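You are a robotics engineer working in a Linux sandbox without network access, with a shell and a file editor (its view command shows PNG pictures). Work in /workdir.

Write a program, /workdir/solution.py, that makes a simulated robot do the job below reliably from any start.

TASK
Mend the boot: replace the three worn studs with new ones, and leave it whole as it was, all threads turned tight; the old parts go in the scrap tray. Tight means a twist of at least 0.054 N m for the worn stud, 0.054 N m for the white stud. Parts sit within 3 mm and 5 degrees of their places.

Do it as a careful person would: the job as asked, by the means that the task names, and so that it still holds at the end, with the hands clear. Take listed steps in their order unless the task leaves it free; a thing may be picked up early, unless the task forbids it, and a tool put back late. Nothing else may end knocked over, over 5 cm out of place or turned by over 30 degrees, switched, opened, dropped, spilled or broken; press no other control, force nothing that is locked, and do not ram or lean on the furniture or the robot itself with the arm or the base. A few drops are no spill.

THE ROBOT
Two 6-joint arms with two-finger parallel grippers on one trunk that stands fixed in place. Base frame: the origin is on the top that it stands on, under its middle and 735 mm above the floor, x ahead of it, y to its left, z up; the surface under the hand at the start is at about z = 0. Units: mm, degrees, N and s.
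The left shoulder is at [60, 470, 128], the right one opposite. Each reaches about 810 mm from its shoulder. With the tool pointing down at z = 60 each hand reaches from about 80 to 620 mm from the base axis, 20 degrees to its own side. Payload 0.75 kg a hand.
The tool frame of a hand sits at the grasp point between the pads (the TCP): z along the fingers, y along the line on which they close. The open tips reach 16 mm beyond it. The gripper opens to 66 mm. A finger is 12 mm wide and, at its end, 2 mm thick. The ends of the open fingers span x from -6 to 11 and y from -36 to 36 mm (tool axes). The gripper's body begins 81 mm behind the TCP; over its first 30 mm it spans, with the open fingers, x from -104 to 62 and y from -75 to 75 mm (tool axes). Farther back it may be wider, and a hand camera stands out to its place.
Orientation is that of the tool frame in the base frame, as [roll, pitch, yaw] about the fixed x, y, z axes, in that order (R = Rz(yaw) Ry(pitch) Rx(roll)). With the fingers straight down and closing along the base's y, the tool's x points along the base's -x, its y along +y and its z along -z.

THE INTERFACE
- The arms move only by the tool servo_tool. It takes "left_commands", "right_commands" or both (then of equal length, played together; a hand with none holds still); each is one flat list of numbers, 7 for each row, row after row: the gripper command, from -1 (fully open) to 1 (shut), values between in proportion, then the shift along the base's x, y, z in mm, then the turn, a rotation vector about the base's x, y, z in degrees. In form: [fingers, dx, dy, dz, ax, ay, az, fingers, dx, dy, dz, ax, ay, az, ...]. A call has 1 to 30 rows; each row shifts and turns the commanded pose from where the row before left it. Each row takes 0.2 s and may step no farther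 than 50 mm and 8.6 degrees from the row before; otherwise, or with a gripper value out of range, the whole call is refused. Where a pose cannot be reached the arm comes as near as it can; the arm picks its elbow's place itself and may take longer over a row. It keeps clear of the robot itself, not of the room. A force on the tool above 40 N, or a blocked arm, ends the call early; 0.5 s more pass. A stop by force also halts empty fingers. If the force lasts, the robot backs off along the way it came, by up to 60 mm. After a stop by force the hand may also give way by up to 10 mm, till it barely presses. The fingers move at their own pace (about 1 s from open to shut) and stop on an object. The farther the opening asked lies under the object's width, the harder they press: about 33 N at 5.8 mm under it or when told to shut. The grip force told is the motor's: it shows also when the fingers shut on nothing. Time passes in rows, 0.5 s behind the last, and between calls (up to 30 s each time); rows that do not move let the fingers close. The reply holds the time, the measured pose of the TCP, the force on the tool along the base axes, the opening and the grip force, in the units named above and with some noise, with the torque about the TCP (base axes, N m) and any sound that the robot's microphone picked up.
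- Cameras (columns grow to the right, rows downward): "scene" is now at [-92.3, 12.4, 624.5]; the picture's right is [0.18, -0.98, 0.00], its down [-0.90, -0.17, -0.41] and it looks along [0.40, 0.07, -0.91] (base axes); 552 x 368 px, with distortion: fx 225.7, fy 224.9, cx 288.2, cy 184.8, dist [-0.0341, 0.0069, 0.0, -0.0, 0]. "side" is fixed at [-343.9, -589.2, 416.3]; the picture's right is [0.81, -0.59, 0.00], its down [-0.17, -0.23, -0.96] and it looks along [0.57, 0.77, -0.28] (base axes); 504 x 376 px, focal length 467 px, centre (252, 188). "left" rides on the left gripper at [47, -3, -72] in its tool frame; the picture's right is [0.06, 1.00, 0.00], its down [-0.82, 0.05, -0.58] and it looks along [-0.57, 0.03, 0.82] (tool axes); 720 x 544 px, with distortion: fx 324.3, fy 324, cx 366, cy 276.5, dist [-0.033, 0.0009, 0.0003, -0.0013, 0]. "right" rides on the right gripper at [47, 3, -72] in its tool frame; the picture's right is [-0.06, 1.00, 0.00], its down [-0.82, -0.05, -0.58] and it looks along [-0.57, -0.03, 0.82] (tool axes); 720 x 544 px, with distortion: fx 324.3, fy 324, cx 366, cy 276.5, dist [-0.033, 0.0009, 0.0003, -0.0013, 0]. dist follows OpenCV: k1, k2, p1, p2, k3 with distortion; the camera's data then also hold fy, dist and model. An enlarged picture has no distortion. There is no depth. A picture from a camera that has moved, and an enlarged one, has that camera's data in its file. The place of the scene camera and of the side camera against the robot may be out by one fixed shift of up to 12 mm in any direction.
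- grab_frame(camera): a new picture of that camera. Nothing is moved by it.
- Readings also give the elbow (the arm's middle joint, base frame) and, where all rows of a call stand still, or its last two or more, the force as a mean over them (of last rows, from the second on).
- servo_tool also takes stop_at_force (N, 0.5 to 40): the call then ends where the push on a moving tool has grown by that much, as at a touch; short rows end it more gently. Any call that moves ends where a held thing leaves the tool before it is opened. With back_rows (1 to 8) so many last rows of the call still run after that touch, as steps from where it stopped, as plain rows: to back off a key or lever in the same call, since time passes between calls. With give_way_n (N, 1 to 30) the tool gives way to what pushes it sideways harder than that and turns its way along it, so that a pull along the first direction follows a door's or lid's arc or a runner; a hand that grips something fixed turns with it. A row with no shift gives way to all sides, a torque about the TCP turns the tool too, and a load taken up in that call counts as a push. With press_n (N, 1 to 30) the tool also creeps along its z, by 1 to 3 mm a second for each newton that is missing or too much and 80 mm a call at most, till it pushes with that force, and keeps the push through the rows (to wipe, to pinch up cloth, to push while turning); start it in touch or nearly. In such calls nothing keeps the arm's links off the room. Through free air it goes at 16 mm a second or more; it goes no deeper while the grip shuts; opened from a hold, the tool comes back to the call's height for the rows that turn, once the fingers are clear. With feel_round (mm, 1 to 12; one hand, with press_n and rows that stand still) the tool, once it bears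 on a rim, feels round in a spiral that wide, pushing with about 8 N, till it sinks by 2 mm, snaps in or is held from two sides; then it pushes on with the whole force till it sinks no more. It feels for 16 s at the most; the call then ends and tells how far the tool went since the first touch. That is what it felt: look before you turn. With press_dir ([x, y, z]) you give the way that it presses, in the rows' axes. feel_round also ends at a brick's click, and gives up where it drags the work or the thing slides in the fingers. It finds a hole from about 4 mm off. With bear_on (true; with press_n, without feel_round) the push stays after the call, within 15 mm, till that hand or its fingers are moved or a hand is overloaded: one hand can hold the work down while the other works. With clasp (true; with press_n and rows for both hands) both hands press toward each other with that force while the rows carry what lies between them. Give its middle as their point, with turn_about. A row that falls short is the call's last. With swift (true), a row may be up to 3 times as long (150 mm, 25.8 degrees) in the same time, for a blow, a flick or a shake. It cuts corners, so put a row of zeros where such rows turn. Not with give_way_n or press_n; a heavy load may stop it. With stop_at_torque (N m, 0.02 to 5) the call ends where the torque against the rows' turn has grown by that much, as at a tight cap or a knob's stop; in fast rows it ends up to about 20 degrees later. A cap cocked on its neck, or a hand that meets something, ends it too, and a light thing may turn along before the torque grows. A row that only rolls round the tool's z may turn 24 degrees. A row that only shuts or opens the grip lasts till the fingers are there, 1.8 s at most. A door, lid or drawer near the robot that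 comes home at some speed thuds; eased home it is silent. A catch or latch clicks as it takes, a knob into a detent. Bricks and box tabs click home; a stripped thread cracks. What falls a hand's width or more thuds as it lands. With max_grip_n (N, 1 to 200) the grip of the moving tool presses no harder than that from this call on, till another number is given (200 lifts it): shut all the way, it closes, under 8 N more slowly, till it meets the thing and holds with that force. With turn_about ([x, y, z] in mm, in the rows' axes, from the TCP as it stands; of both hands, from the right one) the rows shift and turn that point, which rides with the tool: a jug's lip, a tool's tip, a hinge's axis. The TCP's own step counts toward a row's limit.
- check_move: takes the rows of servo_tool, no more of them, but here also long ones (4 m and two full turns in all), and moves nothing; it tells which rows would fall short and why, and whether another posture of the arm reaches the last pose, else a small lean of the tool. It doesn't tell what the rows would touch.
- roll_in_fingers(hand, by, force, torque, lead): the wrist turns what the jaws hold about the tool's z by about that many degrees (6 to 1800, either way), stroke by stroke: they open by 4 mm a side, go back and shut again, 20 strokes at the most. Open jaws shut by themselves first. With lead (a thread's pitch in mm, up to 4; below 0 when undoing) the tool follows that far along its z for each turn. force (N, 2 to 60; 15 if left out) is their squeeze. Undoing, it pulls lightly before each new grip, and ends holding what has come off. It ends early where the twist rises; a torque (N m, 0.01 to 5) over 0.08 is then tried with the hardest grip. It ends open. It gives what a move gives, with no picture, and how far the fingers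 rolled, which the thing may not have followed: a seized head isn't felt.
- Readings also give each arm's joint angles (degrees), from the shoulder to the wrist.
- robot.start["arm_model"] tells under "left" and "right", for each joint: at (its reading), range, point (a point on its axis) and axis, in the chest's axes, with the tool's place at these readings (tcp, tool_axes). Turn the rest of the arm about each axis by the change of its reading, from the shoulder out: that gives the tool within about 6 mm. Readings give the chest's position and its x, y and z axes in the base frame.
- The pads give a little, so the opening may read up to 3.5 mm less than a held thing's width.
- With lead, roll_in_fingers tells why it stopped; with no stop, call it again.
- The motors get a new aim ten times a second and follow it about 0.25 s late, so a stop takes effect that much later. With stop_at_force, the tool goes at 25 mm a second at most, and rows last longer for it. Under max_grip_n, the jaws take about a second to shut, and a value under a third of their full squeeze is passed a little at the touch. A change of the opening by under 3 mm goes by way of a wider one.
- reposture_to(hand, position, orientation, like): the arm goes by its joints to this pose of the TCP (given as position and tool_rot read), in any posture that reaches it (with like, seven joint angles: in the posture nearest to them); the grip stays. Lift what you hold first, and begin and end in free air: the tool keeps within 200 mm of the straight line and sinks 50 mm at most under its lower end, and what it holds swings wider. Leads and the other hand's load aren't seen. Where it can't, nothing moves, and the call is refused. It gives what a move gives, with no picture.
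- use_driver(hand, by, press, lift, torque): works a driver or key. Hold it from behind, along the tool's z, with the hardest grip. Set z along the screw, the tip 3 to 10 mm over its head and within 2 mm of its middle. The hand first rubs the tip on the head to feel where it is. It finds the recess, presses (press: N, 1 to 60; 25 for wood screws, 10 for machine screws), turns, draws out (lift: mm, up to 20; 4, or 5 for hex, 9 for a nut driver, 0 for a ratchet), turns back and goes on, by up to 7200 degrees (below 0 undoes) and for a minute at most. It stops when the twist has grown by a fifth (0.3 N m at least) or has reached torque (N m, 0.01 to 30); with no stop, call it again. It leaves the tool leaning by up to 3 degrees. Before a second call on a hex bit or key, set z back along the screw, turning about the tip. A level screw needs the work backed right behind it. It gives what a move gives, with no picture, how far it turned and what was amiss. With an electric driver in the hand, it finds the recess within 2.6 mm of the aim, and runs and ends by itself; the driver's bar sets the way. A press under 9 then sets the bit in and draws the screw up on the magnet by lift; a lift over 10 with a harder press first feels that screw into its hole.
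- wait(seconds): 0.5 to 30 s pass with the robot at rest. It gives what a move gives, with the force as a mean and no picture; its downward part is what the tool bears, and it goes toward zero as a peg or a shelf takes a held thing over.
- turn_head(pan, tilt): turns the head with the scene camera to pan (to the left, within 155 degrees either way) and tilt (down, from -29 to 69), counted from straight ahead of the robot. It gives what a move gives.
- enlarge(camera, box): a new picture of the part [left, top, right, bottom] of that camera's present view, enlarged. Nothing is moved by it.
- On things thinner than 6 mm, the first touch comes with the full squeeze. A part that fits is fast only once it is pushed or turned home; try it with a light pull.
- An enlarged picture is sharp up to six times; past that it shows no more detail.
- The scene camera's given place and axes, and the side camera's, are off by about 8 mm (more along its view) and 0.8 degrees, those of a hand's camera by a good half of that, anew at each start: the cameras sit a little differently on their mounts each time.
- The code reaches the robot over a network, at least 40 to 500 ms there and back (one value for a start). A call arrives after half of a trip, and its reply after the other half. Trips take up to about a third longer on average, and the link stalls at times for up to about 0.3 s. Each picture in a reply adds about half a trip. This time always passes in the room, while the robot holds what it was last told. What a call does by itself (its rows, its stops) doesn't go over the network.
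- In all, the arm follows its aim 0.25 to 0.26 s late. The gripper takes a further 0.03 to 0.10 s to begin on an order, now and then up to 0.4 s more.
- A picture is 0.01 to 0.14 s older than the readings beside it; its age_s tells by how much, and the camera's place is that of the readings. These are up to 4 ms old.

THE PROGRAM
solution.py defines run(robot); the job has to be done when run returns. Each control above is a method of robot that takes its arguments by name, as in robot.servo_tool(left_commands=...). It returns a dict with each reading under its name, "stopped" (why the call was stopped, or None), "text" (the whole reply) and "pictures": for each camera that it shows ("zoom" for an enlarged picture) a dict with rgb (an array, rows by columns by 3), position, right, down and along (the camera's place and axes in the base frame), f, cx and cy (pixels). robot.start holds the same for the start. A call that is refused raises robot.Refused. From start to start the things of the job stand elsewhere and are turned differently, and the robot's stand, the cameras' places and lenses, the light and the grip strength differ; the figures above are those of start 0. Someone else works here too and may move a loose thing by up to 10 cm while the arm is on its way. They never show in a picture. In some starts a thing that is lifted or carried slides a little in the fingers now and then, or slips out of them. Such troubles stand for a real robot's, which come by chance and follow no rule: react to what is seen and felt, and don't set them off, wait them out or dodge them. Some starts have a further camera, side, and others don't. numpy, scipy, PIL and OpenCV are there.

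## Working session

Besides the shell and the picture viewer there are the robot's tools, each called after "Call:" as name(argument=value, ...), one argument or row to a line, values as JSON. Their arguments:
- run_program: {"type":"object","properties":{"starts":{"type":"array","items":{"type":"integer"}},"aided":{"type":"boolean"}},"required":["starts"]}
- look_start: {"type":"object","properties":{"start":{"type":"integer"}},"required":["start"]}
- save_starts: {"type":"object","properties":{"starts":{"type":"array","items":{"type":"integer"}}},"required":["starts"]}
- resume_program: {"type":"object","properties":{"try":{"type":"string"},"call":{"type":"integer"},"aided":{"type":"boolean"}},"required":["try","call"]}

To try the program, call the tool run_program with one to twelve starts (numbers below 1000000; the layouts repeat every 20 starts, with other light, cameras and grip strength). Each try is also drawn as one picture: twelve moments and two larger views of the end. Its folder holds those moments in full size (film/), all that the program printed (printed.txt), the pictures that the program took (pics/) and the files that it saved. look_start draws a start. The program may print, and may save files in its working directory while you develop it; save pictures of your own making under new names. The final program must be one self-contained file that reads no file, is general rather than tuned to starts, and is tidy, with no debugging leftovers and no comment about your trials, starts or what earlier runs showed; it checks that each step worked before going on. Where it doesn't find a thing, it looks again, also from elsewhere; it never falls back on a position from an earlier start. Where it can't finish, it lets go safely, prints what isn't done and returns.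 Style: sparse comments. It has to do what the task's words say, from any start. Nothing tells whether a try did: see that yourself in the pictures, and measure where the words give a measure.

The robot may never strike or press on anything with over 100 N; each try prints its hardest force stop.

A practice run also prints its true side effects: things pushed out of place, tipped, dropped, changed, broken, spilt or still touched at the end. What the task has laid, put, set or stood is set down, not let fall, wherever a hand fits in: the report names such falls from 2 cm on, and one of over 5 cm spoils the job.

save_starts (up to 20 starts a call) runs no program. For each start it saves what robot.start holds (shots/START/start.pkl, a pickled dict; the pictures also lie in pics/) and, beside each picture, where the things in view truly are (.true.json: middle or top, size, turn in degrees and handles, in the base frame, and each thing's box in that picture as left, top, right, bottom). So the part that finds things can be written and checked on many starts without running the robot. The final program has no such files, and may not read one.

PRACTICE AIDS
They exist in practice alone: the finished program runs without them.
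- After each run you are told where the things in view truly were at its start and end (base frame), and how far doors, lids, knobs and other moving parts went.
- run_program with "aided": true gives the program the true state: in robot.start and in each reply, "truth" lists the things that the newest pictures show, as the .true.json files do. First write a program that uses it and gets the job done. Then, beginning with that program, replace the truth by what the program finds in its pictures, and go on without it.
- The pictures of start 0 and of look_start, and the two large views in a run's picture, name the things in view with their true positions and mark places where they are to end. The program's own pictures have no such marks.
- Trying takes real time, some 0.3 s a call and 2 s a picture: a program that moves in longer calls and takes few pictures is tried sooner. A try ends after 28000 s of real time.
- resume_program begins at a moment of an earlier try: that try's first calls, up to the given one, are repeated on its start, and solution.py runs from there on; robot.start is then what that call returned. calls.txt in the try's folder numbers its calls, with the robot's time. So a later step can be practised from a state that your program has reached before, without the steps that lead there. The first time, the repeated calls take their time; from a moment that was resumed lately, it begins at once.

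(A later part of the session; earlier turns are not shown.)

Call:
run_program(
  starts=[60,63,65,66,67,68,69,70,72,74,77,78],
  aided=true,
)

```text
start 60: the program ran to its end; ended at 829 s after 512 calls; force stops 0; side effects: none; picture: runs/028_start60/film.png
truly, at the start (base frame, mm): white stud middle [147.0, -161.0, 31.0], turned -90.0 degrees; white stud middle [186.0, -48.0, 140.0], turned -90.0 degrees; white stud middle [128.0, 10.0, 140.0], turned -90.0 degrees; white stud middle [147.0, -208.0, 31.0], turned -90.0 degrees; white stud middle [147.0, -255.0, 31.0], turned -90.0 degrees; white stud middle [178.0, 140.0, 140.0], turned -90.0 degrees; worn stud middle [134.0, -48.0, 137.0], turned -90.0 degrees; worn stud middle [186.0, 10.0, 137.0], turned -90.0 degrees; worn stud middle [135.0, 140.0, 137.0], turned -90.0 degrees; scrap tray top [157.0, 287.0, 12.0], turned -87.0 degrees; stud leaflet middle [419.0, -56.0, 133.0], turned -99.0 degrees; boot stand middle [157.0, 42.0, 71.0], turned -90.0 degrees; red work board middle [157.0, 42.0, 4.0], turned -90.0 degrees; stud block middle [147.0, -208.0, 16.0], turned -90.0 degrees; scrap tray middle [157.0, 287.0, 19.0], turned -87.0 degrees
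truly, at the end (base frame, mm): white stud middle [186.0, 9.0, 140.0], turned -107.0 degrees; white stud middle [186.0, -49.0, 140.0], turned -90.0 degrees; white stud middle [128.0, 9.0, 140.0], turned -90.0 degrees; white stud middle [134.0, -49.0, 140.0], turned 78.0 degrees; white stud middle [135.0, 139.0, 140.0], turned 156.0 degrees; white stud middle [178.0, 139.0, 140.0], turned -90.0 degrees; worn stud middle [172.0, 271.0, 21.0], turned 165.0 degrees; worn stud middle [159.0, 304.0, 20.0], turned 96.0 degrees; worn stud middle [143.0, 277.0, 21.0], turned 115.0 degrees; scrap tray top [157.0, 287.0, 12.0], turned -87.0 degrees; scrap tray middle [157.0, 287.0, 19.0], turned -87.0 degrees; stud block middle [147.0, -208.0, 16.0], turned -90.0 degrees; stud leaflet middle [419.0, -56.0, 133.0], turned -99.0 degrees
-1.23  0.08  1.87] 800.9 [('white', [186.0, 9.0, 140.0], -60.0, 0)]
stroke -3 0.12 15.4 0.0 [-1.09  0.08  1.87] 801.9 [('white', [186.0, 9.0, 140.0], -64.0, 0)]
stroke -3 0.11 15.4 0.05 [-1.06  0.11  1.87] 802.9 [('white', [186.0, 9.0, 140.0], -66.0, 0)]
stroke -4 0.1 15.4 0.02 [-1.1   0.21  1.87] 803.9 [('white', [186.0, 9.0, 140.0], -70.0, 0)]
stroke -3 0.09 15.4 -0.0 [-1.05  0.22  1.97] 804.8 [('white', [186.0, 9.0, 140.0], -73.0, 0)]
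stroke -3 0.09 15.4 0.04 [-1.06  0.22  1.97] 805.8 [('white', [186.0, 9.0, 140.0], -75.0, 0)]
stroke -3 0.08 15.4 0.06 [-1.    0.24  1.87] 806.8 [('white', [186.0, 9.0, 140.0], -79.0, 0)]
stroke -3 0.07 15.4 0.08 [-0.99  0.26  1.87] 807.8 [('white', [186.0, 9.0, 140.0], -81.0, 0)]
stroke -3 0.06 15.4 0.06 [-0.9   0.26  1.87] 808.7 [('white', [186.0, 9.0, 140.0], -84.0, 0)]
stroke -3 0.05 15.4 0.1 [-0.94  0.28  1.87] 809.7 [('white', [186.0, 9.0, 140.0], -87.0, 0)]
stroke -3 0.04 15.4 0.09 [-0.83  0.4   1.87] 810.7 [('white', [186.0, 9.0, 140.0], -90.0, 0)]
stroke -3 0.04 15.4 0.09 [-0.81  0.42  1.87] 811.7 [('white', [186.0, 9.0, 140.0], -93.0, 0)]
stroke -3 0.03 15.4 0.09 [-0.79  0.44  1.87] 812.7 [('white', [186.0, 9.0, 140.0], -96.0, 0)]
stroke -3 0.02 15.4 0.12 [-0.79  0.43  1.87] 813.6 [('white', [186.0, 9.0, 140.0], -99.0, 0)]
stroke -3 0.01 15.4 0.15 [-0.75  0.43  1.77] 814.6 [('white', [186.0, 9.0, 140.0], -102.0, 0)]
stroke -2 0.01 15.4 0.12 [-0.73  0.46  1.77] 815.6 [('white', [186.0, 9.0, 140.0], -103.0, 0)]
stroke -3 0.0 15.4 0.1 [-0.72  0.45  1.77] 816.6 [('white', [186.0, 9.0, 140.0], -106.0, 0)]
stroke -2 0.0 15.4 0.18 [-0.71  0.45  1.87] 817.5 [('white', [186.0, 9.0, 140.0], -107.0, 0)]
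stroke -1 0.0 15.4 0.26 [-0.71  0.58  1.87] 818.5 [('white', [186.0, 9.0, 140.0], -107.0, 0)]
checkpoint 17 time 819.5

== step None [('new', True), ('new', True), ('new', True), ('new', True), ('new', True), ('new', True)]
look right boot [ 1.    0.51  0.17  0.68  0.07 -0.5 ] 0.99 -> [ 0.31  0.4  -0.56] [-1.89 -0.44  2.69]
      pic 73
   colour [-23. -90.] new [0.66 0.69 0.66] [0.54 0.56 0.52] 0.94
   colour [ 29. -90.] new [0.66 0.67 0.64] [0.51 0.55 0.55] 0.85
   colour [-29. -32.] new [0.66 0.68 0.67] [0.79 0.83 0.88] 0.93
   colour [ 29. -32.] new [0.67 0.7  0.66] [0.43 0.47 0.47] 0.79
   colour [-21.5  98. ] new [0.8  0.84 0.84] [0.85 0.91 0.96] 1.15
   colour [21.5 98. ] new [0.76 0.79 0.77] [0.91 0.98 1.03] 0.99

== step None [('new', True), ('new', True), ('new', True), ('new', True), ('new', True), ('new', True)]

start 63: the program ran to its end; ended at 816 s after 520 calls; force stops 0; side effects: none; picture: runs/028_start63/film.png
truly, at the start (base frame, mm): white stud middle [197.0, -161.0, 31.0], turned -90.0 degrees; white stud middle [236.0, -48.0, 140.0], turned -90.0 degrees; white stud middle [178.0, 10.0, 140.0], turned -90.0 degrees; white stud middle [197.0, -208.0, 31.0], turned -90.0 degrees; white stud middle [197.0, -255.0, 31.0], turned -90.0 degrees; white stud middle [228.0, 140.0, 140.0], turned -90.0 degrees; worn stud middle [184.0, -48.0, 137.0], turned -90.0 degrees; worn stud middle [236.0, 10.0, 137.0], turned -90.0 degrees; worn stud middle [185.0, 140.0, 137.0], turned -90.0 degrees; scrap tray top [207.0, 287.0, 12.0], turned -87.0 degrees; boot stand middle [207.0, 42.0, 71.0], turned -90.0 degrees; stud leaflet middle [470.0, 40.0, 133.0], turned -97.0 degrees; red work board middle [207.0, 42.0, 4.0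], turned -90.0 degrees; stud block middle [197.0, -208.0, 16.0], turned -90.0 degrees; scrap tray middle [207.0, 287.0, 19.0], turned -87.0 degrees
truly, at the end (base frame, mm): white stud middle [236.0, 10.0, 140.0], turned -115.0 degrees; white stud middle [236.0, -48.0, 140.0], turned -90.0 degrees; white stud middle [178.0, 10.0, 140.0], turned -90.0 degrees; white stud middle [184.0, -48.0, 140.0], turned -170.0 degrees; white stud middle [185.0, 140.0, 140.0], turned 167.0 degrees; white stud middle [228.0, 140.0, 140.0], turned -90.0 degrees; worn stud middle [216.0, 301.0, 21.0], turned 106.0 degrees; worn stud middle [194.0, 309.0, 21.0], turned 102.0 degrees; worn stud middle [192.0, 273.0, 21.0], turned 112.0 degrees; scrap tray top [207.0, 287.0, 12.0], turned -87.0 degrees; scrap tray middle [207.0, 287.0, 19.0], turned -87.0 degrees; stud block middle [197.0, -207.0, 16.0], turned -90.0 degrees; boot stand middle [207.0, 42.0, 71.0], turned -90.0 degrees
 [('white', [236.0, 10.0, 141.0], -168.0, 0)]
stroke -261 0.13 15.2 -0.01 [-1.01 -0.09  2.55] 788.3 [('white', [236.0, 10.0, 140.0], -69.0, 0)]
stroke -3 0.12 15.2 0.06 [-0.99 -0.07  2.55] 789.2 [('white', [236.0, 10.0, 140.0], -72.0, 0)]
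stroke -3 0.11 15.2 0.01 [-0.96 -0.04  2.54] 790.2 [('white', [236.0, 10.0, 140.0], -75.0, 0)]
stroke -3 0.1 15.2 0.02 [-0.93 -0.05  2.54] 791.1 [('white', [236.0, 10.0, 140.0], -78.0, 0)]
stroke -3 0.09 15.2 -0.01 [-0.92 -0.03  2.54] 792.1 [('white', [236.0, 10.0, 140.0], -81.0, 0)]
stroke -3 0.08 15.2 0.09 [-0.91 -0.12  2.54] 793.1 [('white', [236.0, 10.0, 140.0], -84.0, 0)]
stroke -3 0.08 15.2 0.02 [-0.9  -0.11  2.44] 794.0 [('white', [236.0, 10.0, 140.0], -87.0, 0)]
stroke -3 0.07 15.2 0.05 [-0.87 -0.12  2.44] 795.0 [('white', [236.0, 10.0, 140.0], -90.0, 0)]
stroke -3 0.06 15.2 0.03 [-0.84 -0.09  2.44] 796.1 [('white', [236.0, 10.0, 140.0], -93.0, 0)]
stroke -3 0.05 15.2 0.04 [-0.82 -0.08  2.44] 797.1 [('white', [236.0, 10.0, 140.0], -96.0, 0)]
stroke -3 0.04 15.2 0.07 [-0.81 -0.09  2.44] 798.0 [('white', [236.0, 10.0, 140.0], -99.0, 0)]
stroke -3 0.04 15.2 0.11 [-0.77 -0.07  2.44] 799.0 [('white', [236.0, 10.0, 140.0], -102.0, 0)]
stroke -3 0.03 15.2 0.1 [-0.75 -0.08  2.44] 800.0 [('white', [236.0, 10.0, 140.0], -105.0, 0)]
stroke -3 0.02 15.2 0.09 [-0.75 -0.07  2.44] 800.9 [('white', [236.0, 10.0, 140.0], -108.0, 0)]
stroke -3 0.01 15.2 0.17 [-0.7  -0.07  2.44] 801.9 [('white', [236.0, 10.0, 140.0], -110.0, 0)]
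stroke -2 0.01 15.2 0.11 [-0.69 -0.16  2.44] 802.9 [('white', [236.0, 10.0, 140.0], -112.0, 0)]
stroke -3 0.0 15.2 0.11 [-0.68 -0.18  2.44] 803.8 [('white', [236.0, 10.0, 140.0], -115.0, 0)]
stroke -2 0.0 15.6 0.26 [-0.64 -0.16  2.44] 804.8 [('white', [236.0, 10.0, 140.0], -115.0, 0)]
checkpoint 17 time 805.8

== step None [('new', True), ('new', True), ('new', True), ('new', True), ('new', True), ('new', True)]
look right boot [ 1.6   0.68 -0.56  0.54  0.03 -0.69] 0.98 -> [0.66 0.55 0.49] [-0.93 -1.07  0.5 ]
      pic 74
   colour [-23. -90.] new [0.69 0.71 0.68] [0.61 0.63 0.6 ] 0.9
   colour [ 29. -90.] new [0.61 0.63 0.6 ] [0.3  0.32 0.31] 0.82
   colour [-29. -32.] new [0.65 0.67 0.65] [0.85 0.91 0.97] 0.92
   colour [ 29. -32.] new [0.6  0.62 0.6 ] [0.41 0.45 0.46] 0.7
   colour [-21.5  98. ] new [0.76 0.8  0.77] [0.79 0.84 0.86] 0.97
   colour [21.5 98. ] new [0.73 0.76 0.75] [0.84 0.89 0.93] 1.02

== step None [('new', True), ('new', True), ('new', True), ('new', True), ('new', True), ('new', True)]

start 65: the program ran to its end; ended at 880 s after 526 calls; force stops 0; side effects: none; picture: runs/028_start65/film.png
truly, at the start (base frame, mm): white stud middle [197.0, -161.0, 31.0], turned -90.0 degrees; white stud middle [236.0, -48.0, 140.0], turned -90.0 degrees; white stud middle [178.0, 10.0, 140.0], turned -90.0 degrees; white stud middle [197.0, -208.0, 31.0], turned -90.0 degrees; white stud middle [197.0, -255.0, 31.0], turned -90.0 degrees; white stud middle [228.0, 140.0, 140.0], turned -90.0 degrees; worn stud middle [184.0, -48.0, 137.0], turned -90.0 degrees; worn stud middle [236.0, 10.0, 137.0], turned -90.0 degrees; worn stud middle [185.0, 140.0, 137.0], turned -90.0 degrees; scrap tray top [207.0, 287.0, 12.0],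 turned -87.0 degrees; boot stand middle [207.0, 42.0, 71.0], turned -90.0 degrees; stud block middle [197.0, -208.0, 16.0], turned -90.0 degrees; red work board middle [207.0, 42.0, 4.0], turned -90.0 degrees; stud leaflet middle [484.0, -8.0, 133.0], turned -73.0 degrees; scrap tray middle [207.0, 287.0, 19.0], turned -87.0 degrees
truly, at the end (base frame, mm): white stud middle [235.0, 10.0, 140.0], turned -118.0 degrees; white stud middle [235.0, -48.0, 140.0], turned -90.0 degrees; white stud middle [177.0, 10.0, 140.0], turned -90.0 degrees; white stud middle [183.0, -48.0, 140.0], turned 125.0 degrees; white stud middle [185.0, 140.0, 140.0], turned 165.0 degrees; white stud middle [228.0, 140.0, 140.0], turned -90.0 degrees; worn stud middle [219.0, 278.0, 21.0], turned 99.0 degrees; worn stud middle [194.0, 319.0, 20.0], turned 104.0 degrees; worn stud middle [193.0, 288.0, 21.0], turned 110.0 degrees; scrap tray top [207.0, 287.0, 12.0], turned -87.0 degrees; scrap tray middle [207.0, 287.0, 19.0], turned -87.0 degrees; stud block middle [197.0, -208.0, 16.0], turned -90.0 degrees; boot stand middle [206.0, 42.0, 71.0], turned -90.0 degrees
[('white', [235.0, 10.0, 141.0], -172.0, 0)]
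stroke -260 0.13 15.4 0.01 [-1.45  0.01  2.04] 851.9 [('white', [235.0, 10.0, 140.0], -72.0, 0)]
stroke -3 0.12 15.4 0.04 [-1.33 -0.    2.04] 853.0 [('white', [235.0, 10.0, 140.0], -75.0, 0)]
stroke -3 0.11 15.4 0.05 [-1.33  0.    2.04] 854.0 [('white', [235.0, 10.0, 140.0], -78.0, 0)]
stroke -3 0.1 15.4 0.04 [-1.31  0.03  2.04] 855.0 [('white', [235.0, 10.0, 140.0], -81.0, 0)]
stroke -3 0.09 15.4 0.05 [-1.28  0.05  2.04] 856.1 [('white', [235.0, 10.0, 140.0], -84.0, 0)]
stroke -3 0.09 15.4 0.02 [-1.27  0.15  2.04] 857.1 [('white', [235.0, 10.0, 140.0], -87.0, 0)]
stroke -3 0.08 15.4 0.02 [-1.25  0.2   2.04] 858.1 [('white', [235.0, 10.0, 140.0], -90.0, 0)]
stroke -3 0.07 15.4 0.06 [-1.23  0.2   2.04] 859.2 [('white', [235.0, 10.0, 140.0], -93.0, 0)]
stroke -3 0.06 15.4 0.05 [-1.22  0.2   2.04] 860.2 [('white', [235.0, 10.0, 140.0], -96.0, 0)]
stroke -3 0.05 15.4 0.08 [-1.07  0.21  2.04] 861.2 [('white', [235.0, 10.0, 140.0], -99.0, 0)]
stroke -3 0.04 15.4 0.07 [-1.06  0.23  2.04] 862.2 [('white', [235.0, 10.0, 140.0], -102.0, 0)]
stroke -3 0.04 15.4 0.11 [-1.03  0.23  2.04] 863.3 [('white', [235.0, 10.0, 140.0], -105.0, 0)]
stroke -3 0.03 15.4 0.13 [-1.01  0.24  1.95] 864.3 [('white', [235.0, 10.0, 140.0], -108.0, 0)]
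stroke -3 0.02 15.4 0.1 [-0.99  0.24  1.95] 865.3 [('white', [235.0, 10.0, 140.0], -110.0, 0)]
stroke -3 0.01 15.4 0.14 [-0.99  0.25  1.95] 866.3 [('white', [235.0, 10.0, 140.0], -113.0, 0)]
stroke -2 0.01 15.4 0.12 [-0.96  0.25  1.95] 867.3 [('white', [235.0, 10.0, 140.0], -115.0, 0)]
stroke -3 0.0 15.4 0.16 [-0.95  0.24  1.95] 868.4 [('white', [235.0, 10.0, 140.0], -118.0, 0)]
stroke -1 0.0 15.4 0.18 [-0.93  0.15  1.95] 869.4 [('white', [235.0, 10.0, 140.0], -118.0, 0)]
checkpoint 17 time 870.4

== step None [('new', True), ('new', True), ('new', True), ('new', True), ('new', True), ('new', True)]
look right boot [ 1.72 -0.61  0.09  1.01 -0.84  0.81] 0.99 -> [0.78 0.02 2.54] [ 1.69  1.85 -0.34]
      pic 73
   colour [-23. -90.] new [0.72 0.75 0.73] [0.68 0.71 0.69] 0.96
   colour [ 29. -90.] new [0.62 0.64 0.61] [0.35 0.37 0.38] 0.84
   colour [-29. -32.] new [0.64 0.67 0.67] [0.86 0.92 0.96] 0.95
   colour [ 29. -32.] new [0.61 0.63 0.63] [0.53 0.58 0.57] 0.84
   colour [-21.5  98. ] new [0.74 0.77 0.75] [0.74 0.77 0.77] 0.93
   colour [21.5 98. ] new [0.77 0.79 0.78] [0.77 0.82 0.83] 1.01

== step None [('new', True), ('new', True), ('new', True), ('new', True), ('new', True), ('new', True)]

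start 66: the program ran to its end; ended at 900 s after 513 calls; force stops 0; side effects: none; picture: runs/028_start66/film.png
truly, at the start (base frame, mm): white stud middle [197.0, -161.0, 31.0], turned -90.0 degrees; white stud middle [236.0, -48.0, 140.0], turned -90.0 degrees; white stud middle [178.0, 10.0, 140.0], turned -90.0 degrees; white stud middle [197.0, -208.0, 31.0], turned -90.0 degrees; white stud middle [197.0, -255.0, 31.0], turned -90.0 degrees; white stud middle [228.0, 140.0, 140.0], turned -90.0 degrees; worn stud middle [184.0, -48.0, 137.0], turned -90.0 degrees; worn stud middle [236.0, 10.0, 137.0], turned -90.0 degrees; worn stud middle [185.0, 140.0, 137.0], turned -90.0 degrees; scrap tray top [207.0, 287.0, 12.0], turned -87.0 degrees; boot stand middle [207.0, 42.0, 71.0], turned -90.0 degrees; stud leaflet middle [467.0, -64.0, 133.0], turned -98.0 degrees; red work board middle [207.0, 42.0, 4.0], turned -90.0 degrees; stud block middle [197.0, -208.0, 16.0], turned -90.0 degrees; scrap tray middle [207.0, 287.0, 19.0], turned -87.0 degrees
truly, at the end (base frame, mm): white stud middle [235.0, 10.0, 140.0], turned -114.0 degrees; white stud middle [235.0, -48.0, 140.0], turned -90.0 degrees; white stud middle [177.0, 11.0, 140.0], turned -90.0 degrees; white stud middle [183.0, -47.0, 140.0], turned -170.0 degrees; white stud middle [185.0, 141.0, 140.0], turned 160.0 degrees; white stud middle [228.0, 140.0, 140.0], turned -90.0 degrees; worn stud middle [221.0, 277.0, 21.0], turned 95.0 degrees; worn stud middle [196.0, 308.0, 21.0], turned 96.0 degrees; worn stud middle [198.0, 275.0, 21.0], turned 107.0 degrees; scrap tray top [207.0, 287.0, 12.0], turned -87.0 degrees; scrap tray middle [207.0, 287.0, 19.0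], turned -87.0 degrees; stud block middle [197.0, -208.0, 16.0], turned -90.0 degrees; boot stand middle [206.0, 43.0, 71.0], turned -90.0 degrees; stud leaflet middle [467.0, -64.0, 133.0], turned -98.0 degrees
ed 0 [0.26 0.61 0.81 0.59 0.1  0.11]
closed 15.4 20.2 [0.66 0.51 0.61 0.59 0.1  0.01] -17.0 0.85 [('white', [235.0, 10.0, 141.0], -167.0, 0)]
stroke -261 0.13 15.4 0.04 [-0.37 -0.51  2.39] 870.5 [('white', [235.0, 10.0, 140.0], -68.0, 0)]
stroke -3 0.12 15.4 0.02 [-0.46 -0.49  2.39] 871.6 [('white', [235.0, 10.0, 140.0], -71.0, 0)]
stroke -3 0.11 15.4 0.04 [-0.44 -0.47  2.39] 872.7 [('white', [235.0, 10.0, 140.0], -74.0, 0)]
stroke -3 0.1 15.4 0.02 [-0.43 -0.45  2.39] 873.9 [('white', [235.0, 10.0, 140.0], -77.0, 0)]
stroke -3 0.09 15.4 0.07 [-0.41 -0.53  2.39] 875.0 [('white', [235.0, 10.0, 140.0], -80.0, 0)]
stroke -3 0.08 15.4 0.05 [-0.39 -0.51  2.29] 876.1 [('white', [235.0, 10.0, 140.0], -83.0, 0)]
stroke -3 0.08 15.4 0.04 [-0.47 -0.5   2.39] 877.2 [('white', [235.0, 10.0, 140.0], -86.0, 0)]
stroke -3 0.07 15.4 0.04 [-0.45 -0.49  2.29] 878.4 [('white', [235.0, 10.0, 140.0], -89.0, 0)]
stroke -3 0.06 15.4 0.07 [-0.43 -0.48  2.29] 879.5 [('white', [235.0, 10.0, 140.0], -92.0, 0)]
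stroke -3 0.05 15.4 0.1 [-0.5  -0.47  2.29] 880.6 [('white', [235.0, 10.0, 140.0], -95.0, 0)]
stroke -3 0.04 15.4 0.07 [-0.49 -0.44  2.29] 881.7 [('white', [235.0, 10.0, 140.0], -98.0, 0)]
stroke -3 0.04 15.4 0.09 [-0.46 -0.44  2.29] 883.1 [('white', [235.0, 10.0, 140.0], -101.0, 0)]
stroke -3 0.03 15.4 0.12 [-0.43 -0.44  2.29] 884.2 [('white', [235.0, 10.0, 140.0], -104.0, 0)]
stroke -3 0.02 15.4 0.12 [-0.54 -0.42  2.29] 885.3 [('white', [235.0, 10.0, 140.0], -107.0, 0)]
stroke -3 0.01 15.4 0.09 [-0.45 -0.42  2.19] 886.5 [('white', [235.0, 10.0, 140.0], -110.0, 0)]
stroke -3 0.0 15.4 0.12 [-0.55 -0.41  2.29] 887.6 [('white', [235.0, 10.0, 140.0], -112.0, 0)]
stroke -2 0.0 15.4 0.23 [-0.52 -0.31  2.19] 888.7 [('white', [235.0, 10.0, 140.0], -114.0, 0)]
checkpoint 17 time 889.8

== step None [('new', True), ('new', True), ('new', True), ('new', True), ('new', True), ('new', True)]
look right boot [ 1.36 -0.31  0.24  0.29 -0.4  -0.1 ] 0.95 -> [ 1.16 -0.56  2.63] [1.32 0.65 2.89]
      pic 73
   colour [-23. -90.] new [0.66 0.68 0.67] [0.66 0.69 0.64] 0.93
   colour [ 29. -90.] new [0.6  0.63 0.61] [0.34 0.36 0.36] 0.85
   colour [-29. -32.] new [0.57 0.59 0.58] [0.8  0.85 0.89] 0.84
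   colour [ 29. -32.] new [0.61 0.63 0.62] [0.41 0.45 0.44] 0.73
   colour [-21.5  98. ] new [0.7  0.74 0.71] [0.69 0.75 0.76] 0.85
   colour [21.5 98. ] new [0.69 0.71 0.68] [0.74 0.78 0.82] 0.82

== step None [('new', True), ('new', True), ('new', True), ('new', True), ('new', True), ('new', True)]

start 67: the program ran to its end; ended at 885 s after 540 calls; force stops 0; side effects: none; picture: runs/028_start67/film.png
truly, at the start (base frame, mm): white stud middle [247.0, -161.0, 31.0], turned -90.0 degrees; white stud middle [286.0, -48.0, 140.0], turned -90.0 degrees; white stud middle [228.0, 10.0, 140.0], turned -90.0 degrees; white stud middle [247.0, -208.0, 31.0], turned -90.0 degrees; white stud middle [247.0, -255.0, 31.0], turned -90.0 degrees; white stud middle [278.0, 140.0, 140.0], turned -90.0 degrees; worn stud middle [234.0, -48.0, 137.0], turned -90.0 degrees; worn stud middle [286.0, 10.0, 137.0], turned -90.0 degrees; worn stud middle [235.0, 140.0, 137.0], turned -90.0 degrees; scrap tray top [384.0, 110.0, 9.0], turned -76.0 degrees; boot stand middle [257.0, 42.0, 71.0], turned -90.0 degrees; stud block middle [247.0, -208.0, 16.0], turned -90.0 degrees; red work board middle [257.0, 42.0, 4.0], turned -90.0 degrees; scrap tray middle [385.0, 110.0, 16.0], turned -76.0 degrees; stud leaflet middle [567.0, 112.0, 133.0], turned -93.0 degrees
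truly, at the end (base frame, mm): white stud middle [285.0, 10.0, 140.0], turned -121.0 degrees; white stud middle [285.0, -48.0, 140.0], turned -90.0 degrees; white stud middle [227.0, 11.0, 140.0], turned -90.0 degrees; white stud middle [233.0, -48.0, 140.0], turned -178.0 degrees; white stud middle [235.0, 140.0, 140.0], turned 170.0 degrees; white stud middle [278.0, 140.0, 140.0], turned -90.0 degrees; worn stud middle [414.0, 92.0, 14.0], turned 82.0 degrees; worn stud middle [403.0, 146.0, 15.0], turned 110.0 degrees; worn stud middle [402.0, 120.0, 15.0], turned 117.0 degrees; scrap tray top [384.0, 110.0, 9.0], turned -76.0 degrees; stud block middle [247.0, -208.0, 16.0], turned -90.0 degrees; scrap tray middle [385.0, 110.0, 16.0], turned -76.0 degrees; boot stand middle [257.0, 42.0, 71.0], turned -90.0 degrees
'white', [286.0, 10.0, 141.0], -175.0, 0)]
stroke -260 0.13 15.3 0.04 [-0.32 -0.43  2.82] 856.2 [('white', [285.0, 10.0, 140.0], -75.0, 0)]
stroke -3 0.12 15.3 0.0 [-0.31 -0.4   2.72] 857.3 [('white', [285.0, 10.0, 140.0], -78.0, 0)]
stroke -3 0.11 15.3 -0.0 [-0.38 -0.39  2.72] 858.3 [('white', [285.0, 10.0, 140.0], -81.0, 0)]
stroke -3 0.1 15.3 -0.0 [-0.37 -0.5   2.82] 859.4 [('white', [285.0, 10.0, 140.0], -84.0, 0)]
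stroke -3 0.09 15.3 -0.01 [-0.36 -0.47  2.73] 860.4 [('white', [285.0, 10.0, 140.0], -87.0, 0)]
stroke -3 0.08 15.3 0.02 [-0.34 -0.47  2.73] 861.4 [('white', [285.0, 10.0, 140.0], -90.0, 0)]
stroke -3 0.08 15.3 0.03 [-0.32 -0.46  2.73] 862.5 [('white', [285.0, 10.0, 140.0], -93.0, 0)]
stroke -3 0.07 15.3 0.02 [-0.4  -0.45  2.73] 863.5 [('white', [285.0, 10.0, 140.0], -96.0, 0)]
stroke -3 0.06 15.3 0.02 [-0.38 -0.45  2.73] 864.5 [('white', [285.0, 10.0, 140.0], -99.0, 0)]
stroke -3 0.05 15.3 0.09 [-0.36 -0.44  2.73] 865.6 [('white', [285.0, 10.0, 140.0], -102.0, 0)]
stroke -3 0.04 15.3 0.06 [-0.46 -0.52  2.73] 866.6 [('white', [285.0, 10.0, 140.0], -105.0, 0)]
stroke -3 0.04 15.3 0.11 [-0.41 -0.5   2.73] 867.6 [('white', [285.0, 10.0, 140.0], -108.0, 0)]
stroke -3 0.03 15.3 0.09 [-0.4  -0.5   2.73] 868.7 [('white', [285.0, 10.0, 140.0], -111.0, 0)]
stroke -3 0.02 15.3 0.15 [-0.39 -0.53  2.73] 869.7 [('white', [285.0, 10.0, 140.0], -113.0, 0)]
stroke -2 0.01 15.3 0.1 [-0.47 -0.51  2.73] 870.8 [('white', [285.0, 10.0, 140.0], -115.0, 0)]
stroke -3 0.01 15.3 0.1 [-0.46 -0.5   2.73] 871.8 [('white', [285.0, 10.0, 140.0], -118.0, 0)]
stroke -3 0.0 15.3 0.12 [-0.42 -0.5   2.73] 872.8 [('white', [285.0, 10.0, 140.0], -121.0, 0)]
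stroke -3 0.0 15.3 0.25 [-0.49 -0.4   2.73] 873.9 [('white', [285.0, 10.0, 140.0], -121.0, 0)]
checkpoint 17 time 874.9

== step None [('new', True), ('new', True), ('new', True), ('new', True), ('new', True), ('new', True)]
look right boot [ 1.24  0.49 -0.47 -0.14  1.15 -0.96] 0.98 -> [ 1.26 -0.27  0.15] [-0.45 -1.34 -0.25]
      pic 73
   colour [-23. -90.] new [0.8  0.83 0.82] [0.84 0.87 0.89] 1.0
   colour [ 29. -90.] new [0.67 0.7  0.7 ] [0.39 0.44 0.46] 0.97
   colour [-29. -32.] new [0.78 0.81 0.79] [0.88 0.91 0.94] 0.97
   colour [ 29. -32.] new [0.71 0.74 0.72] [0.5  0.56 0.59] 0.85
   colour [-21.5  98. ] new [0.84 0.88 0.9 ] [0.87 0.94 1.01] 1.37
   colour [21.5 98. ] new [0.8  0.85 0.87] [0.85 0.92 0.98] 1.24

== step None [('new', True), ('new', True), ('new', True), ('new', True), ('new', True), ('new', True)]

start 68: the program ran to its end; ended at 925 s after 539 calls; force stops 0; side effects: none; picture: runs/028_start68/film.png
truly, at the start (base frame, mm): white stud middle [197.0, -161.0, 31.0], turned -90.0 degrees; white stud middle [236.0, -48.0, 140.0], turned -90.0 degrees; white stud middle [178.0, 10.0, 140.0], turned -90.0 degrees; white stud middle [197.0, -208.0, 31.0], turned -90.0 degrees; white stud middle [197.0, -255.0, 31.0], turned -90.0 degrees; white stud middle [228.0, 140.0, 140.0], turned -90.0 degrees; worn stud middle [184.0, -48.0, 137.0], turned -90.0 degrees; worn stud middle [236.0, 10.0, 137.0], turned -90.0 degrees; worn stud middle [185.0, 140.0, 137.0], turned -90.0 degrees; scrap tray top [207.0, 287.0, 12.0], turned -87.0 degrees; boot stand middle [207.0, 42.0, 71.0], turned -90.0 degrees; stud leaflet middle [467.0, 107.0, 133.0], turned -86.0 degrees; red work board middle [207.0, 42.0, 4.0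], turned -90.0 degrees; stud block middle [197.0, -208.0, 16.0], turned -90.0 degrees; scrap tray middle [207.0, 287.0, 19.0], turned -87.0 degrees
truly, at the end (base frame, mm): white stud middle [235.0, 10.0, 140.0], turned -115.0 degrees; white stud middle [235.0, -48.0, 140.0], turned -90.0 degrees; white stud middle [177.0, 10.0, 140.0], turned -90.0 degrees; white stud middle [183.0, -48.0, 140.0], turned 69.0 degrees; white stud middle [185.0, 140.0, 140.0], turned 161.0 degrees; white stud middle [228.0, 140.0, 140.0], turned -90.0 degrees; worn stud middle [221.0, 277.0, 21.0], turned 98.0 degrees; worn stud middle [194.0, 310.0, 21.0], turned 100.0 degrees; worn stud middle [196.0, 279.0, 21.0], turned 109.0 degrees; scrap tray top [208.0, 286.0, 12.0], turned -87.0 degrees; scrap tray middle [208.0, 286.0, 19.0], turned -87.0 degrees; stud block middle [197.0, -207.0, 16.0], turned -90.0 degrees; stud leaflet middle [467.0, 107.0, 133.0], turned -86.0 degrees; boot stand middle [207.0, 42.0, 71.0], turned -90.0 degrees
('white', [236.0, 10.0, 141.0], -168.0, 0)]
stroke -261 0.13 15.3 -0.02 [-1.54  0.2   2.31] 895.8 [('white', [236.0, 10.0, 140.0], -69.0, 0)]
stroke -3 0.12 15.3 0.01 [-1.49  0.21  2.31] 896.9 [('white', [236.0, 10.0, 140.0], -72.0, 0)]
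stroke -3 0.11 15.3 0.04 [-1.48  0.23  2.31] 897.9 [('white', [236.0, 10.0, 140.0], -75.0, 0)]
stroke -3 0.1 15.3 0.03 [-1.47  0.24  2.31] 899.0 [('white', [236.0, 10.0, 140.0], -79.0, 0)]
stroke -3 0.09 15.3 0.01 [-1.44  0.37  2.31] 900.1 [('white', [236.0, 10.0, 140.0], -82.0, 0)]
stroke -3 0.08 15.3 0.03 [-1.43  0.39  2.31] 901.2 [('white', [236.0, 10.0, 140.0], -85.0, 0)]
stroke -3 0.08 15.3 0.02 [-1.31  0.3   2.31] 902.2 [('white', [236.0, 10.0, 140.0], -88.0, 0)]
stroke -3 0.07 15.3 0.01 [-1.28  0.39  2.31] 903.3 [('white', [236.0, 10.0, 140.0], -91.0, 0)]
stroke -3 0.06 15.3 0.04 [-1.26  0.31  2.31] 904.4 [('white', [236.0, 10.0, 140.0], -94.0, 0)]
stroke -3 0.05 15.3 0.09 [-1.24  0.32  2.31] 905.4 [('white', [236.0, 10.0, 140.0], -97.0, 0)]
stroke -3 0.04 15.3 0.09 [-1.22  0.33  2.31] 906.5 [('white', [236.0, 10.0, 140.0], -100.0, 0)]
stroke -3 0.03 15.3 0.07 [-1.19  0.34  2.31] 907.5 [('white', [236.0, 10.0, 140.0], -103.0, 0)]
stroke -3 0.03 15.3 0.11 [-1.17  0.35  2.31] 908.6 [('white', [236.0, 10.0, 140.0], -106.0, 0)]
stroke -3 0.02 15.3 0.08 [-1.14  0.34  2.31] 909.7 [('white', [236.0, 10.0, 140.0], -108.0, 0)]
stroke -3 0.01 15.3 0.12 [-1.11  0.35  2.31] 910.7 [('white', [236.0, 10.0, 140.0], -111.0, 0)]
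stroke -3 0.0 15.3 0.1 [-0.98  0.35  2.31] 911.8 [('white', [236.0, 10.0, 140.0], -114.0, 0)]
stroke -2 0.0 15.3 0.22 [-1.05  0.36  2.31] 912.9 [('white', [235.0, 10.0, 140.0], -115.0, 0)]
stroke -1 0.0 15.3 0.26 [-1.07  0.36  2.31] 913.9 [('white', [235.0, 10.0, 140.0], -115.0, 0)]
checkpoint 17 time 915.0

== step None [('new', True), ('new', True), ('new', True), ('new', True), ('new', True), ('new', True)]
look right boot [ 1.17 -0.93  0.76  0.15 -0.06 -0.37] 0.97 -> [ 0.91 -0.57  3.47] [-0.51  0.65  1.4 ]
      pic 75
   colour [-23. -90.] new [0.72 0.75 0.71] [0.71 0.74 0.71] 0.89
   colour [ 29. -90.] new [0.66 0.69 0.68] [0.45 0.46 0.46] 0.92
   colour [-29. -32.] new [0.69 0.71 0.7 ] [0.81 0.87 0.91] 0.9
   colour [ 29. -32.] new [0.61 0.64 0.66] [0.52 0.55 0.53] 0.89
   colour [-21.5  98. ] new [0.76 0.79 0.77] [0.84 0.89 0.92] 1.0
   colour [21.5 98. ] new [0.74 0.77 0.74] [0.85 0.91 0.94] 1.02

== step None [('new', True), ('new', True), ('new', True), ('new', True), ('new', True), ('new', True)]

start 69: the program ran to its end; ended at 991 s after 623 calls; force stops 0; side effects: none; picture: runs/028_start69/film.png
truly, at the start (base frame, mm): white stud middle [297.0, -161.0, 31.0], turned -90.0 degrees; white stud middle [336.0, -48.0, 140.0], turned -90.0 degrees; white stud middle [278.0, 10.0, 140.0], turned -90.0 degrees; white stud middle [297.0, -208.0, 31.0], turned -90.0 degrees; white stud middle [297.0, -255.0, 31.0], turned -90.0 degrees; white stud middle [328.0, 140.0, 140.0], turned -90.0 degrees; worn stud middle [284.0, -48.0, 137.0], turned -90.0 degrees; worn stud middle [336.0, 10.0, 137.0], turned -90.0 degrees; worn stud middle [285.0, 140.0, 137.0], turned -90.0 degrees; scrap tray top [307.0, 287.0, 12.0],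 turned -87.0 degrees; boot stand middle [307.0, 42.0, 71.0], turned -90.0 degrees; stud block middle [297.0, -208.0, 16.0], turned -90.0 degrees; red work board middle [307.0, 42.0, 4.0], turned -90.0 degrees; scrap tray middle [307.0, 287.0, 19.0], turned -87.0 degrees; stud leaflet middle [587.0, 139.0, 133.0], turned -101.0 degrees
truly, at the end (base frame, mm): white stud middle [336.0, 12.0, 140.0], turned -154.0 degrees; white stud middle [336.0, -46.0, 140.0], turned -90.0 degrees; white stud middle [278.0, 12.0, 140.0], turned -90.0 degrees; white stud middle [284.0, -46.0, 140.0], turned 174.0 degrees; white stud middle [285.0, 142.0, 140.0], turned -124.0 degrees; white stud middle [328.0, 142.0, 140.0], turned -90.0 degrees; worn stud middle [322.0, 282.0, 21.0], turned 157.0 degrees; worn stud middle [292.0, 314.0, 20.0], turned 117.0 degrees; worn stud middle [318.0, 308.0, 21.0], turned 115.0 degrees; scrap tray top [307.0, 287.0, 12.0], turned -87.0 degrees; scrap tray middle [307.0, 287.0, 19.0], turned -87.0 degrees; stud block middle [297.0, -208.0, 16.0], turned -90.0 degrees; boot stand middle [307.0, 44.0, 71.0], turned -90.0 degrees
.0, 140.0], -63.0, 0)]
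stroke -48 0.12 15.3 -0.01 [ 0.28 -0.43  2.37] 961.9 [('white', [336.0, 11.0, 140.0], -110.0, 0)]
stroke -3 0.12 15.3 0.01 [ 0.26 -0.47  2.37] 962.9 [('white', [336.0, 11.0, 140.0], -113.0, 0)]
stroke -3 0.11 15.3 0.01 [ 0.31 -0.46  2.27] 963.9 [('white', [336.0, 11.0, 140.0], -116.0, 0)]
stroke -3 0.1 15.3 -0.0 [ 0.3  -0.45  2.17] 964.8 [('white', [336.0, 11.0, 140.0], -120.0, 0)]
stroke -3 0.09 15.3 0.01 [ 0.35 -0.41  2.17] 965.8 [('white', [336.0, 11.0, 140.0], -122.0, 0)]
stroke -3 0.08 15.3 0.04 [ 0.15 -0.23  2.27] 966.8 [('white', [336.0, 11.0, 140.0], -125.0, 0)]
stroke -3 0.08 15.3 -0.04 [ 0.15 -0.22  2.27] 967.8 [('white', [336.0, 11.0, 140.0], -128.0, 0)]
stroke -3 0.07 15.3 0.02 [ 0.14 -0.2   2.27] 968.7 [('white', [336.0, 11.0, 140.0], -131.0, 0)]
stroke -3 0.06 15.3 0.07 [ 0.23 -0.13  2.27] 969.7 [('white', [336.0, 11.0, 140.0], -134.0, 0)]
stroke -3 0.05 15.3 0.05 [ 0.2  -0.13  2.17] 970.7 [('white', [336.0, 11.0, 140.0], -137.0, 0)]
stroke -3 0.04 15.3 0.06 [ 0.27 -0.17  2.17] 971.7 [('white', [336.0, 11.0, 140.0], -139.0, 0)]
stroke -3 0.04 15.3 0.05 [ 0.24 -0.07  2.17] 972.6 [('white', [336.0, 11.0, 140.0], -142.0, 0)]
stroke -3 0.03 15.3 0.1 [ 0.33 -0.09  2.17] 973.6 [('white', [336.0, 12.0, 140.0], -144.0, 0)]
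stroke -3 0.02 15.3 0.1 [0.29 0.01 2.17] 974.6 [('white', [336.0, 12.0, 140.0], -147.0, 0)]
stroke -2 0.02 15.3 0.12 [0.3  0.01 2.07] 975.6 [('white', [336.0, 12.0, 140.0], -149.0, 0)]
stroke -3 0.01 15.3 0.08 [0.29 0.03 2.07] 976.5 [('white', [336.0, 12.0, 140.0], -152.0, 0)]
stroke -3 0.0 15.3 0.08 [0.33 0.06 2.07] 977.5 [('white', [336.0, 12.0, 140.0], -154.0, 0)]
stroke -2 0.0 15.4 0.18 [0.33 0.22 1.87] 978.5 [('white', [336.0, 12.0, 140.0], -154.0, 0)]
stroke -1 0.0 15.5 0.19 [0.26 0.23 1.97] 979.5 [('white', [336.0, 12.0, 140.0], -154.0, 0)]
checkpoint 17 time 980.4

== step None [('new', True), ('new', True), ('new', True), ('new', True), ('new', True), ('new', True)]
look right boot [-0.21 -0.65  0.45  0.31  0.06 -0.6 ] 0.99 -> [-0.26 -1.88 -0.89] [-0.81 -2.56 -3.28]
      pic 83
   colour [-23. -90.] new [0.7  0.71 0.67] [0.77 0.81 0.86] 0.8
   colour [ 29. -90.] new [0.62 0.64 0.61] [0.37 0.4  0.4 ] 0.74
   colour [-29. -32.] new [0.68 0.7  0.68] [0.67 0.7  0.68] 0.84
   colour [ 29. -32.] new [0.64 0.68 0.66] [0.27 0.29 0.29] 0.83
   colour [21.5 98. ] new [0.7  0.73 0.74] [0.67 0.71 0.72] 1.02

== step None [('new', True), ('new', True), ('new', True), ('new', True), ('new', True), ('new', True)]

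start 70: the program ran to its end; ended at 1026 s after 530 calls; force stops 0; side effects: none; picture: runs/028_start70/film.png
truly, at the start (base frame, mm): white stud middle [247.0, -161.0, 31.0], turned -90.0 degrees; white stud middle [286.0, -48.0, 140.0], turned -90.0 degrees; white stud middle [228.0, 10.0, 140.0], turned -90.0 degrees; white stud middle [247.0, -208.0, 31.0], turned -90.0 degrees; white stud middle [247.0, -255.0, 31.0], turned -90.0 degrees; white stud middle [278.0, 140.0, 140.0], turned -90.0 degrees; worn stud middle [234.0, -48.0, 137.0], turned -90.0 degrees; worn stud middle [286.0, 10.0, 137.0], turned -90.0 degrees; worn stud middle [235.0, 140.0, 137.0], turned -90.0 degrees; scrap tray top [257.0, 287.0, 12.0], turned -87.0 degrees; boot stand middle [257.0, 42.0, 71.0], turned -90.0 degrees; stud block middle [247.0, -208.0, 16.0], turned -90.0 degrees; scrap tray middle [257.0, 287.0, 19.0], turned -87.0 degrees; red work board middle [257.0, 42.0, 4.0], turned -90.0 degrees; stud leaflet middle [571.0, 167.0, 133.0], turned -88.0 degrees
truly, at the end (base frame, mm): white stud middle [285.0, 10.0, 140.0], turned -122.0 degrees; white stud middle [285.0, -48.0, 140.0], turned -90.0 degrees; white stud middle [227.0, 10.0, 140.0], turned -90.0 degrees; white stud middle [233.0, -48.0, 140.0], turned -178.0 degrees; white stud middle [235.0, 140.0, 140.0], turned 171.0 degrees; white stud middle [278.0, 140.0, 140.0], turned -90.0 degrees; worn stud middle [247.0, 279.0, 21.0], turned 105.0 degrees; worn stud middle [243.0, 313.0, 21.0], turned 108.0 degrees; worn stud middle [270.0, 304.0, 21.0], turned 111.0 degrees; scrap tray top [257.0, 287.0, 12.0], turned -87.0 degrees; scrap tray middle [257.0, 287.0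, 19.0], turned -87.0 degrees; stud block middle [247.0, -208.0, 16.0], turned -90.0 degrees; stud leaflet middle [571.0, 167.0, 133.0], turned -88.0 degrees; boot stand middle [256.0, 42.0, 71.0], turned -90.0 degrees
3  0.02  0.35]
closed 15.3 20.2 [-0.16  0.36 -1.09 -0.09  0.1   0.25] -24.0 0.85 [('white', [285.0, 10.0, 141.0], -175.0, 0)]
stroke -263 0.13 15.3 0.0 [-0.2  -0.27  3.69] 992.0 [('white', [285.0, 10.0, 140.0], -77.0, 0)]
stroke -3 0.12 15.3 0.02 [-0.17 -0.24  3.69] 993.3 [('white', [285.0, 10.0, 140.0], -80.0, 0)]
stroke -3 0.11 15.3 0.03 [-0.15 -0.23  3.69] 994.7 [('white', [285.0, 10.0, 140.0], -83.0, 0)]
stroke -3 0.1 15.3 0.05 [-0.14 -0.21  3.69] 995.9 [('white', [285.0, 10.0, 140.0], -86.0, 0)]
stroke -3 0.09 15.3 0.0 [-0.2  -0.2   3.69] 997.2 [('white', [285.0, 10.0, 140.0], -89.0, 0)]
stroke -3 0.08 15.3 0.02 [-0.19 -0.18  3.69] 998.5 [('white', [285.0, 10.0, 140.0], -92.0, 0)]
stroke -3 0.08 15.3 0.02 [-0.17 -0.27  3.59] 1000.1 [('white', [285.0, 10.0, 140.0], -95.0, 0)]
stroke -3 0.07 15.3 0.05 [-0.14 -0.26  3.59] 1001.4 [('white', [285.0, 10.0, 140.0], -98.0, 0)]
stroke -3 0.06 15.3 0.05 [-0.1  -0.25  3.59] 1002.7 [('white', [285.0, 10.0, 140.0], -101.0, 0)]
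stroke -3 0.05 15.3 0.08 [-0.19 -0.24  3.59] 1004.0 [('white', [285.0, 10.0, 140.0], -104.0, 0)]
stroke -3 0.04 15.3 0.08 [-0.16 -0.23  3.59] 1005.2 [('white', [285.0, 10.0, 140.0], -107.0, 0)]
stroke -3 0.03 15.3 0.07 [-0.15 -0.21  3.59] 1006.5 [('white', [285.0, 10.0, 140.0], -110.0, 0)]
stroke -3 0.03 15.3 0.11 [-0.12 -0.2   3.59] 1007.8 [('white', [285.0, 10.0, 140.0], -113.0, 0)]
stroke -3 0.02 15.3 0.09 [-0.19 -0.31  3.59] 1009.1 [('white', [285.0, 10.0, 140.0], -116.0, 0)]
stroke -3 0.01 15.3 0.1 [-0.16 -0.31  3.59] 1010.4 [('white', [285.0, 10.0, 140.0], -119.0, 0)]
stroke -3 0.0 15.3 0.16 [-0.16 -0.32  3.59] 1011.6 [('white', [285.0, 10.0, 140.0], -122.0, 0)]
stroke -1 0.0 15.3 0.21 [-0.13 -0.23  3.59] 1012.9 [('white', [285.0, 10.0, 140.0], -122.0, 0)]
checkpoint 17 time 1014.2

== step None [('new', True), ('new', True), ('new', True), ('new', True), ('new', True), ('new', True)]
look right boot [-0.41  1.21  1.28  0.58  0.13 -1.66] 0.98 -> [ 0.95 -0.29 -3.23] [-3.2  -3.68 -1.79]
      pic 73
   colour [-23. -90.] new [0.67 0.69 0.69] [0.68 0.72 0.72] 0.99
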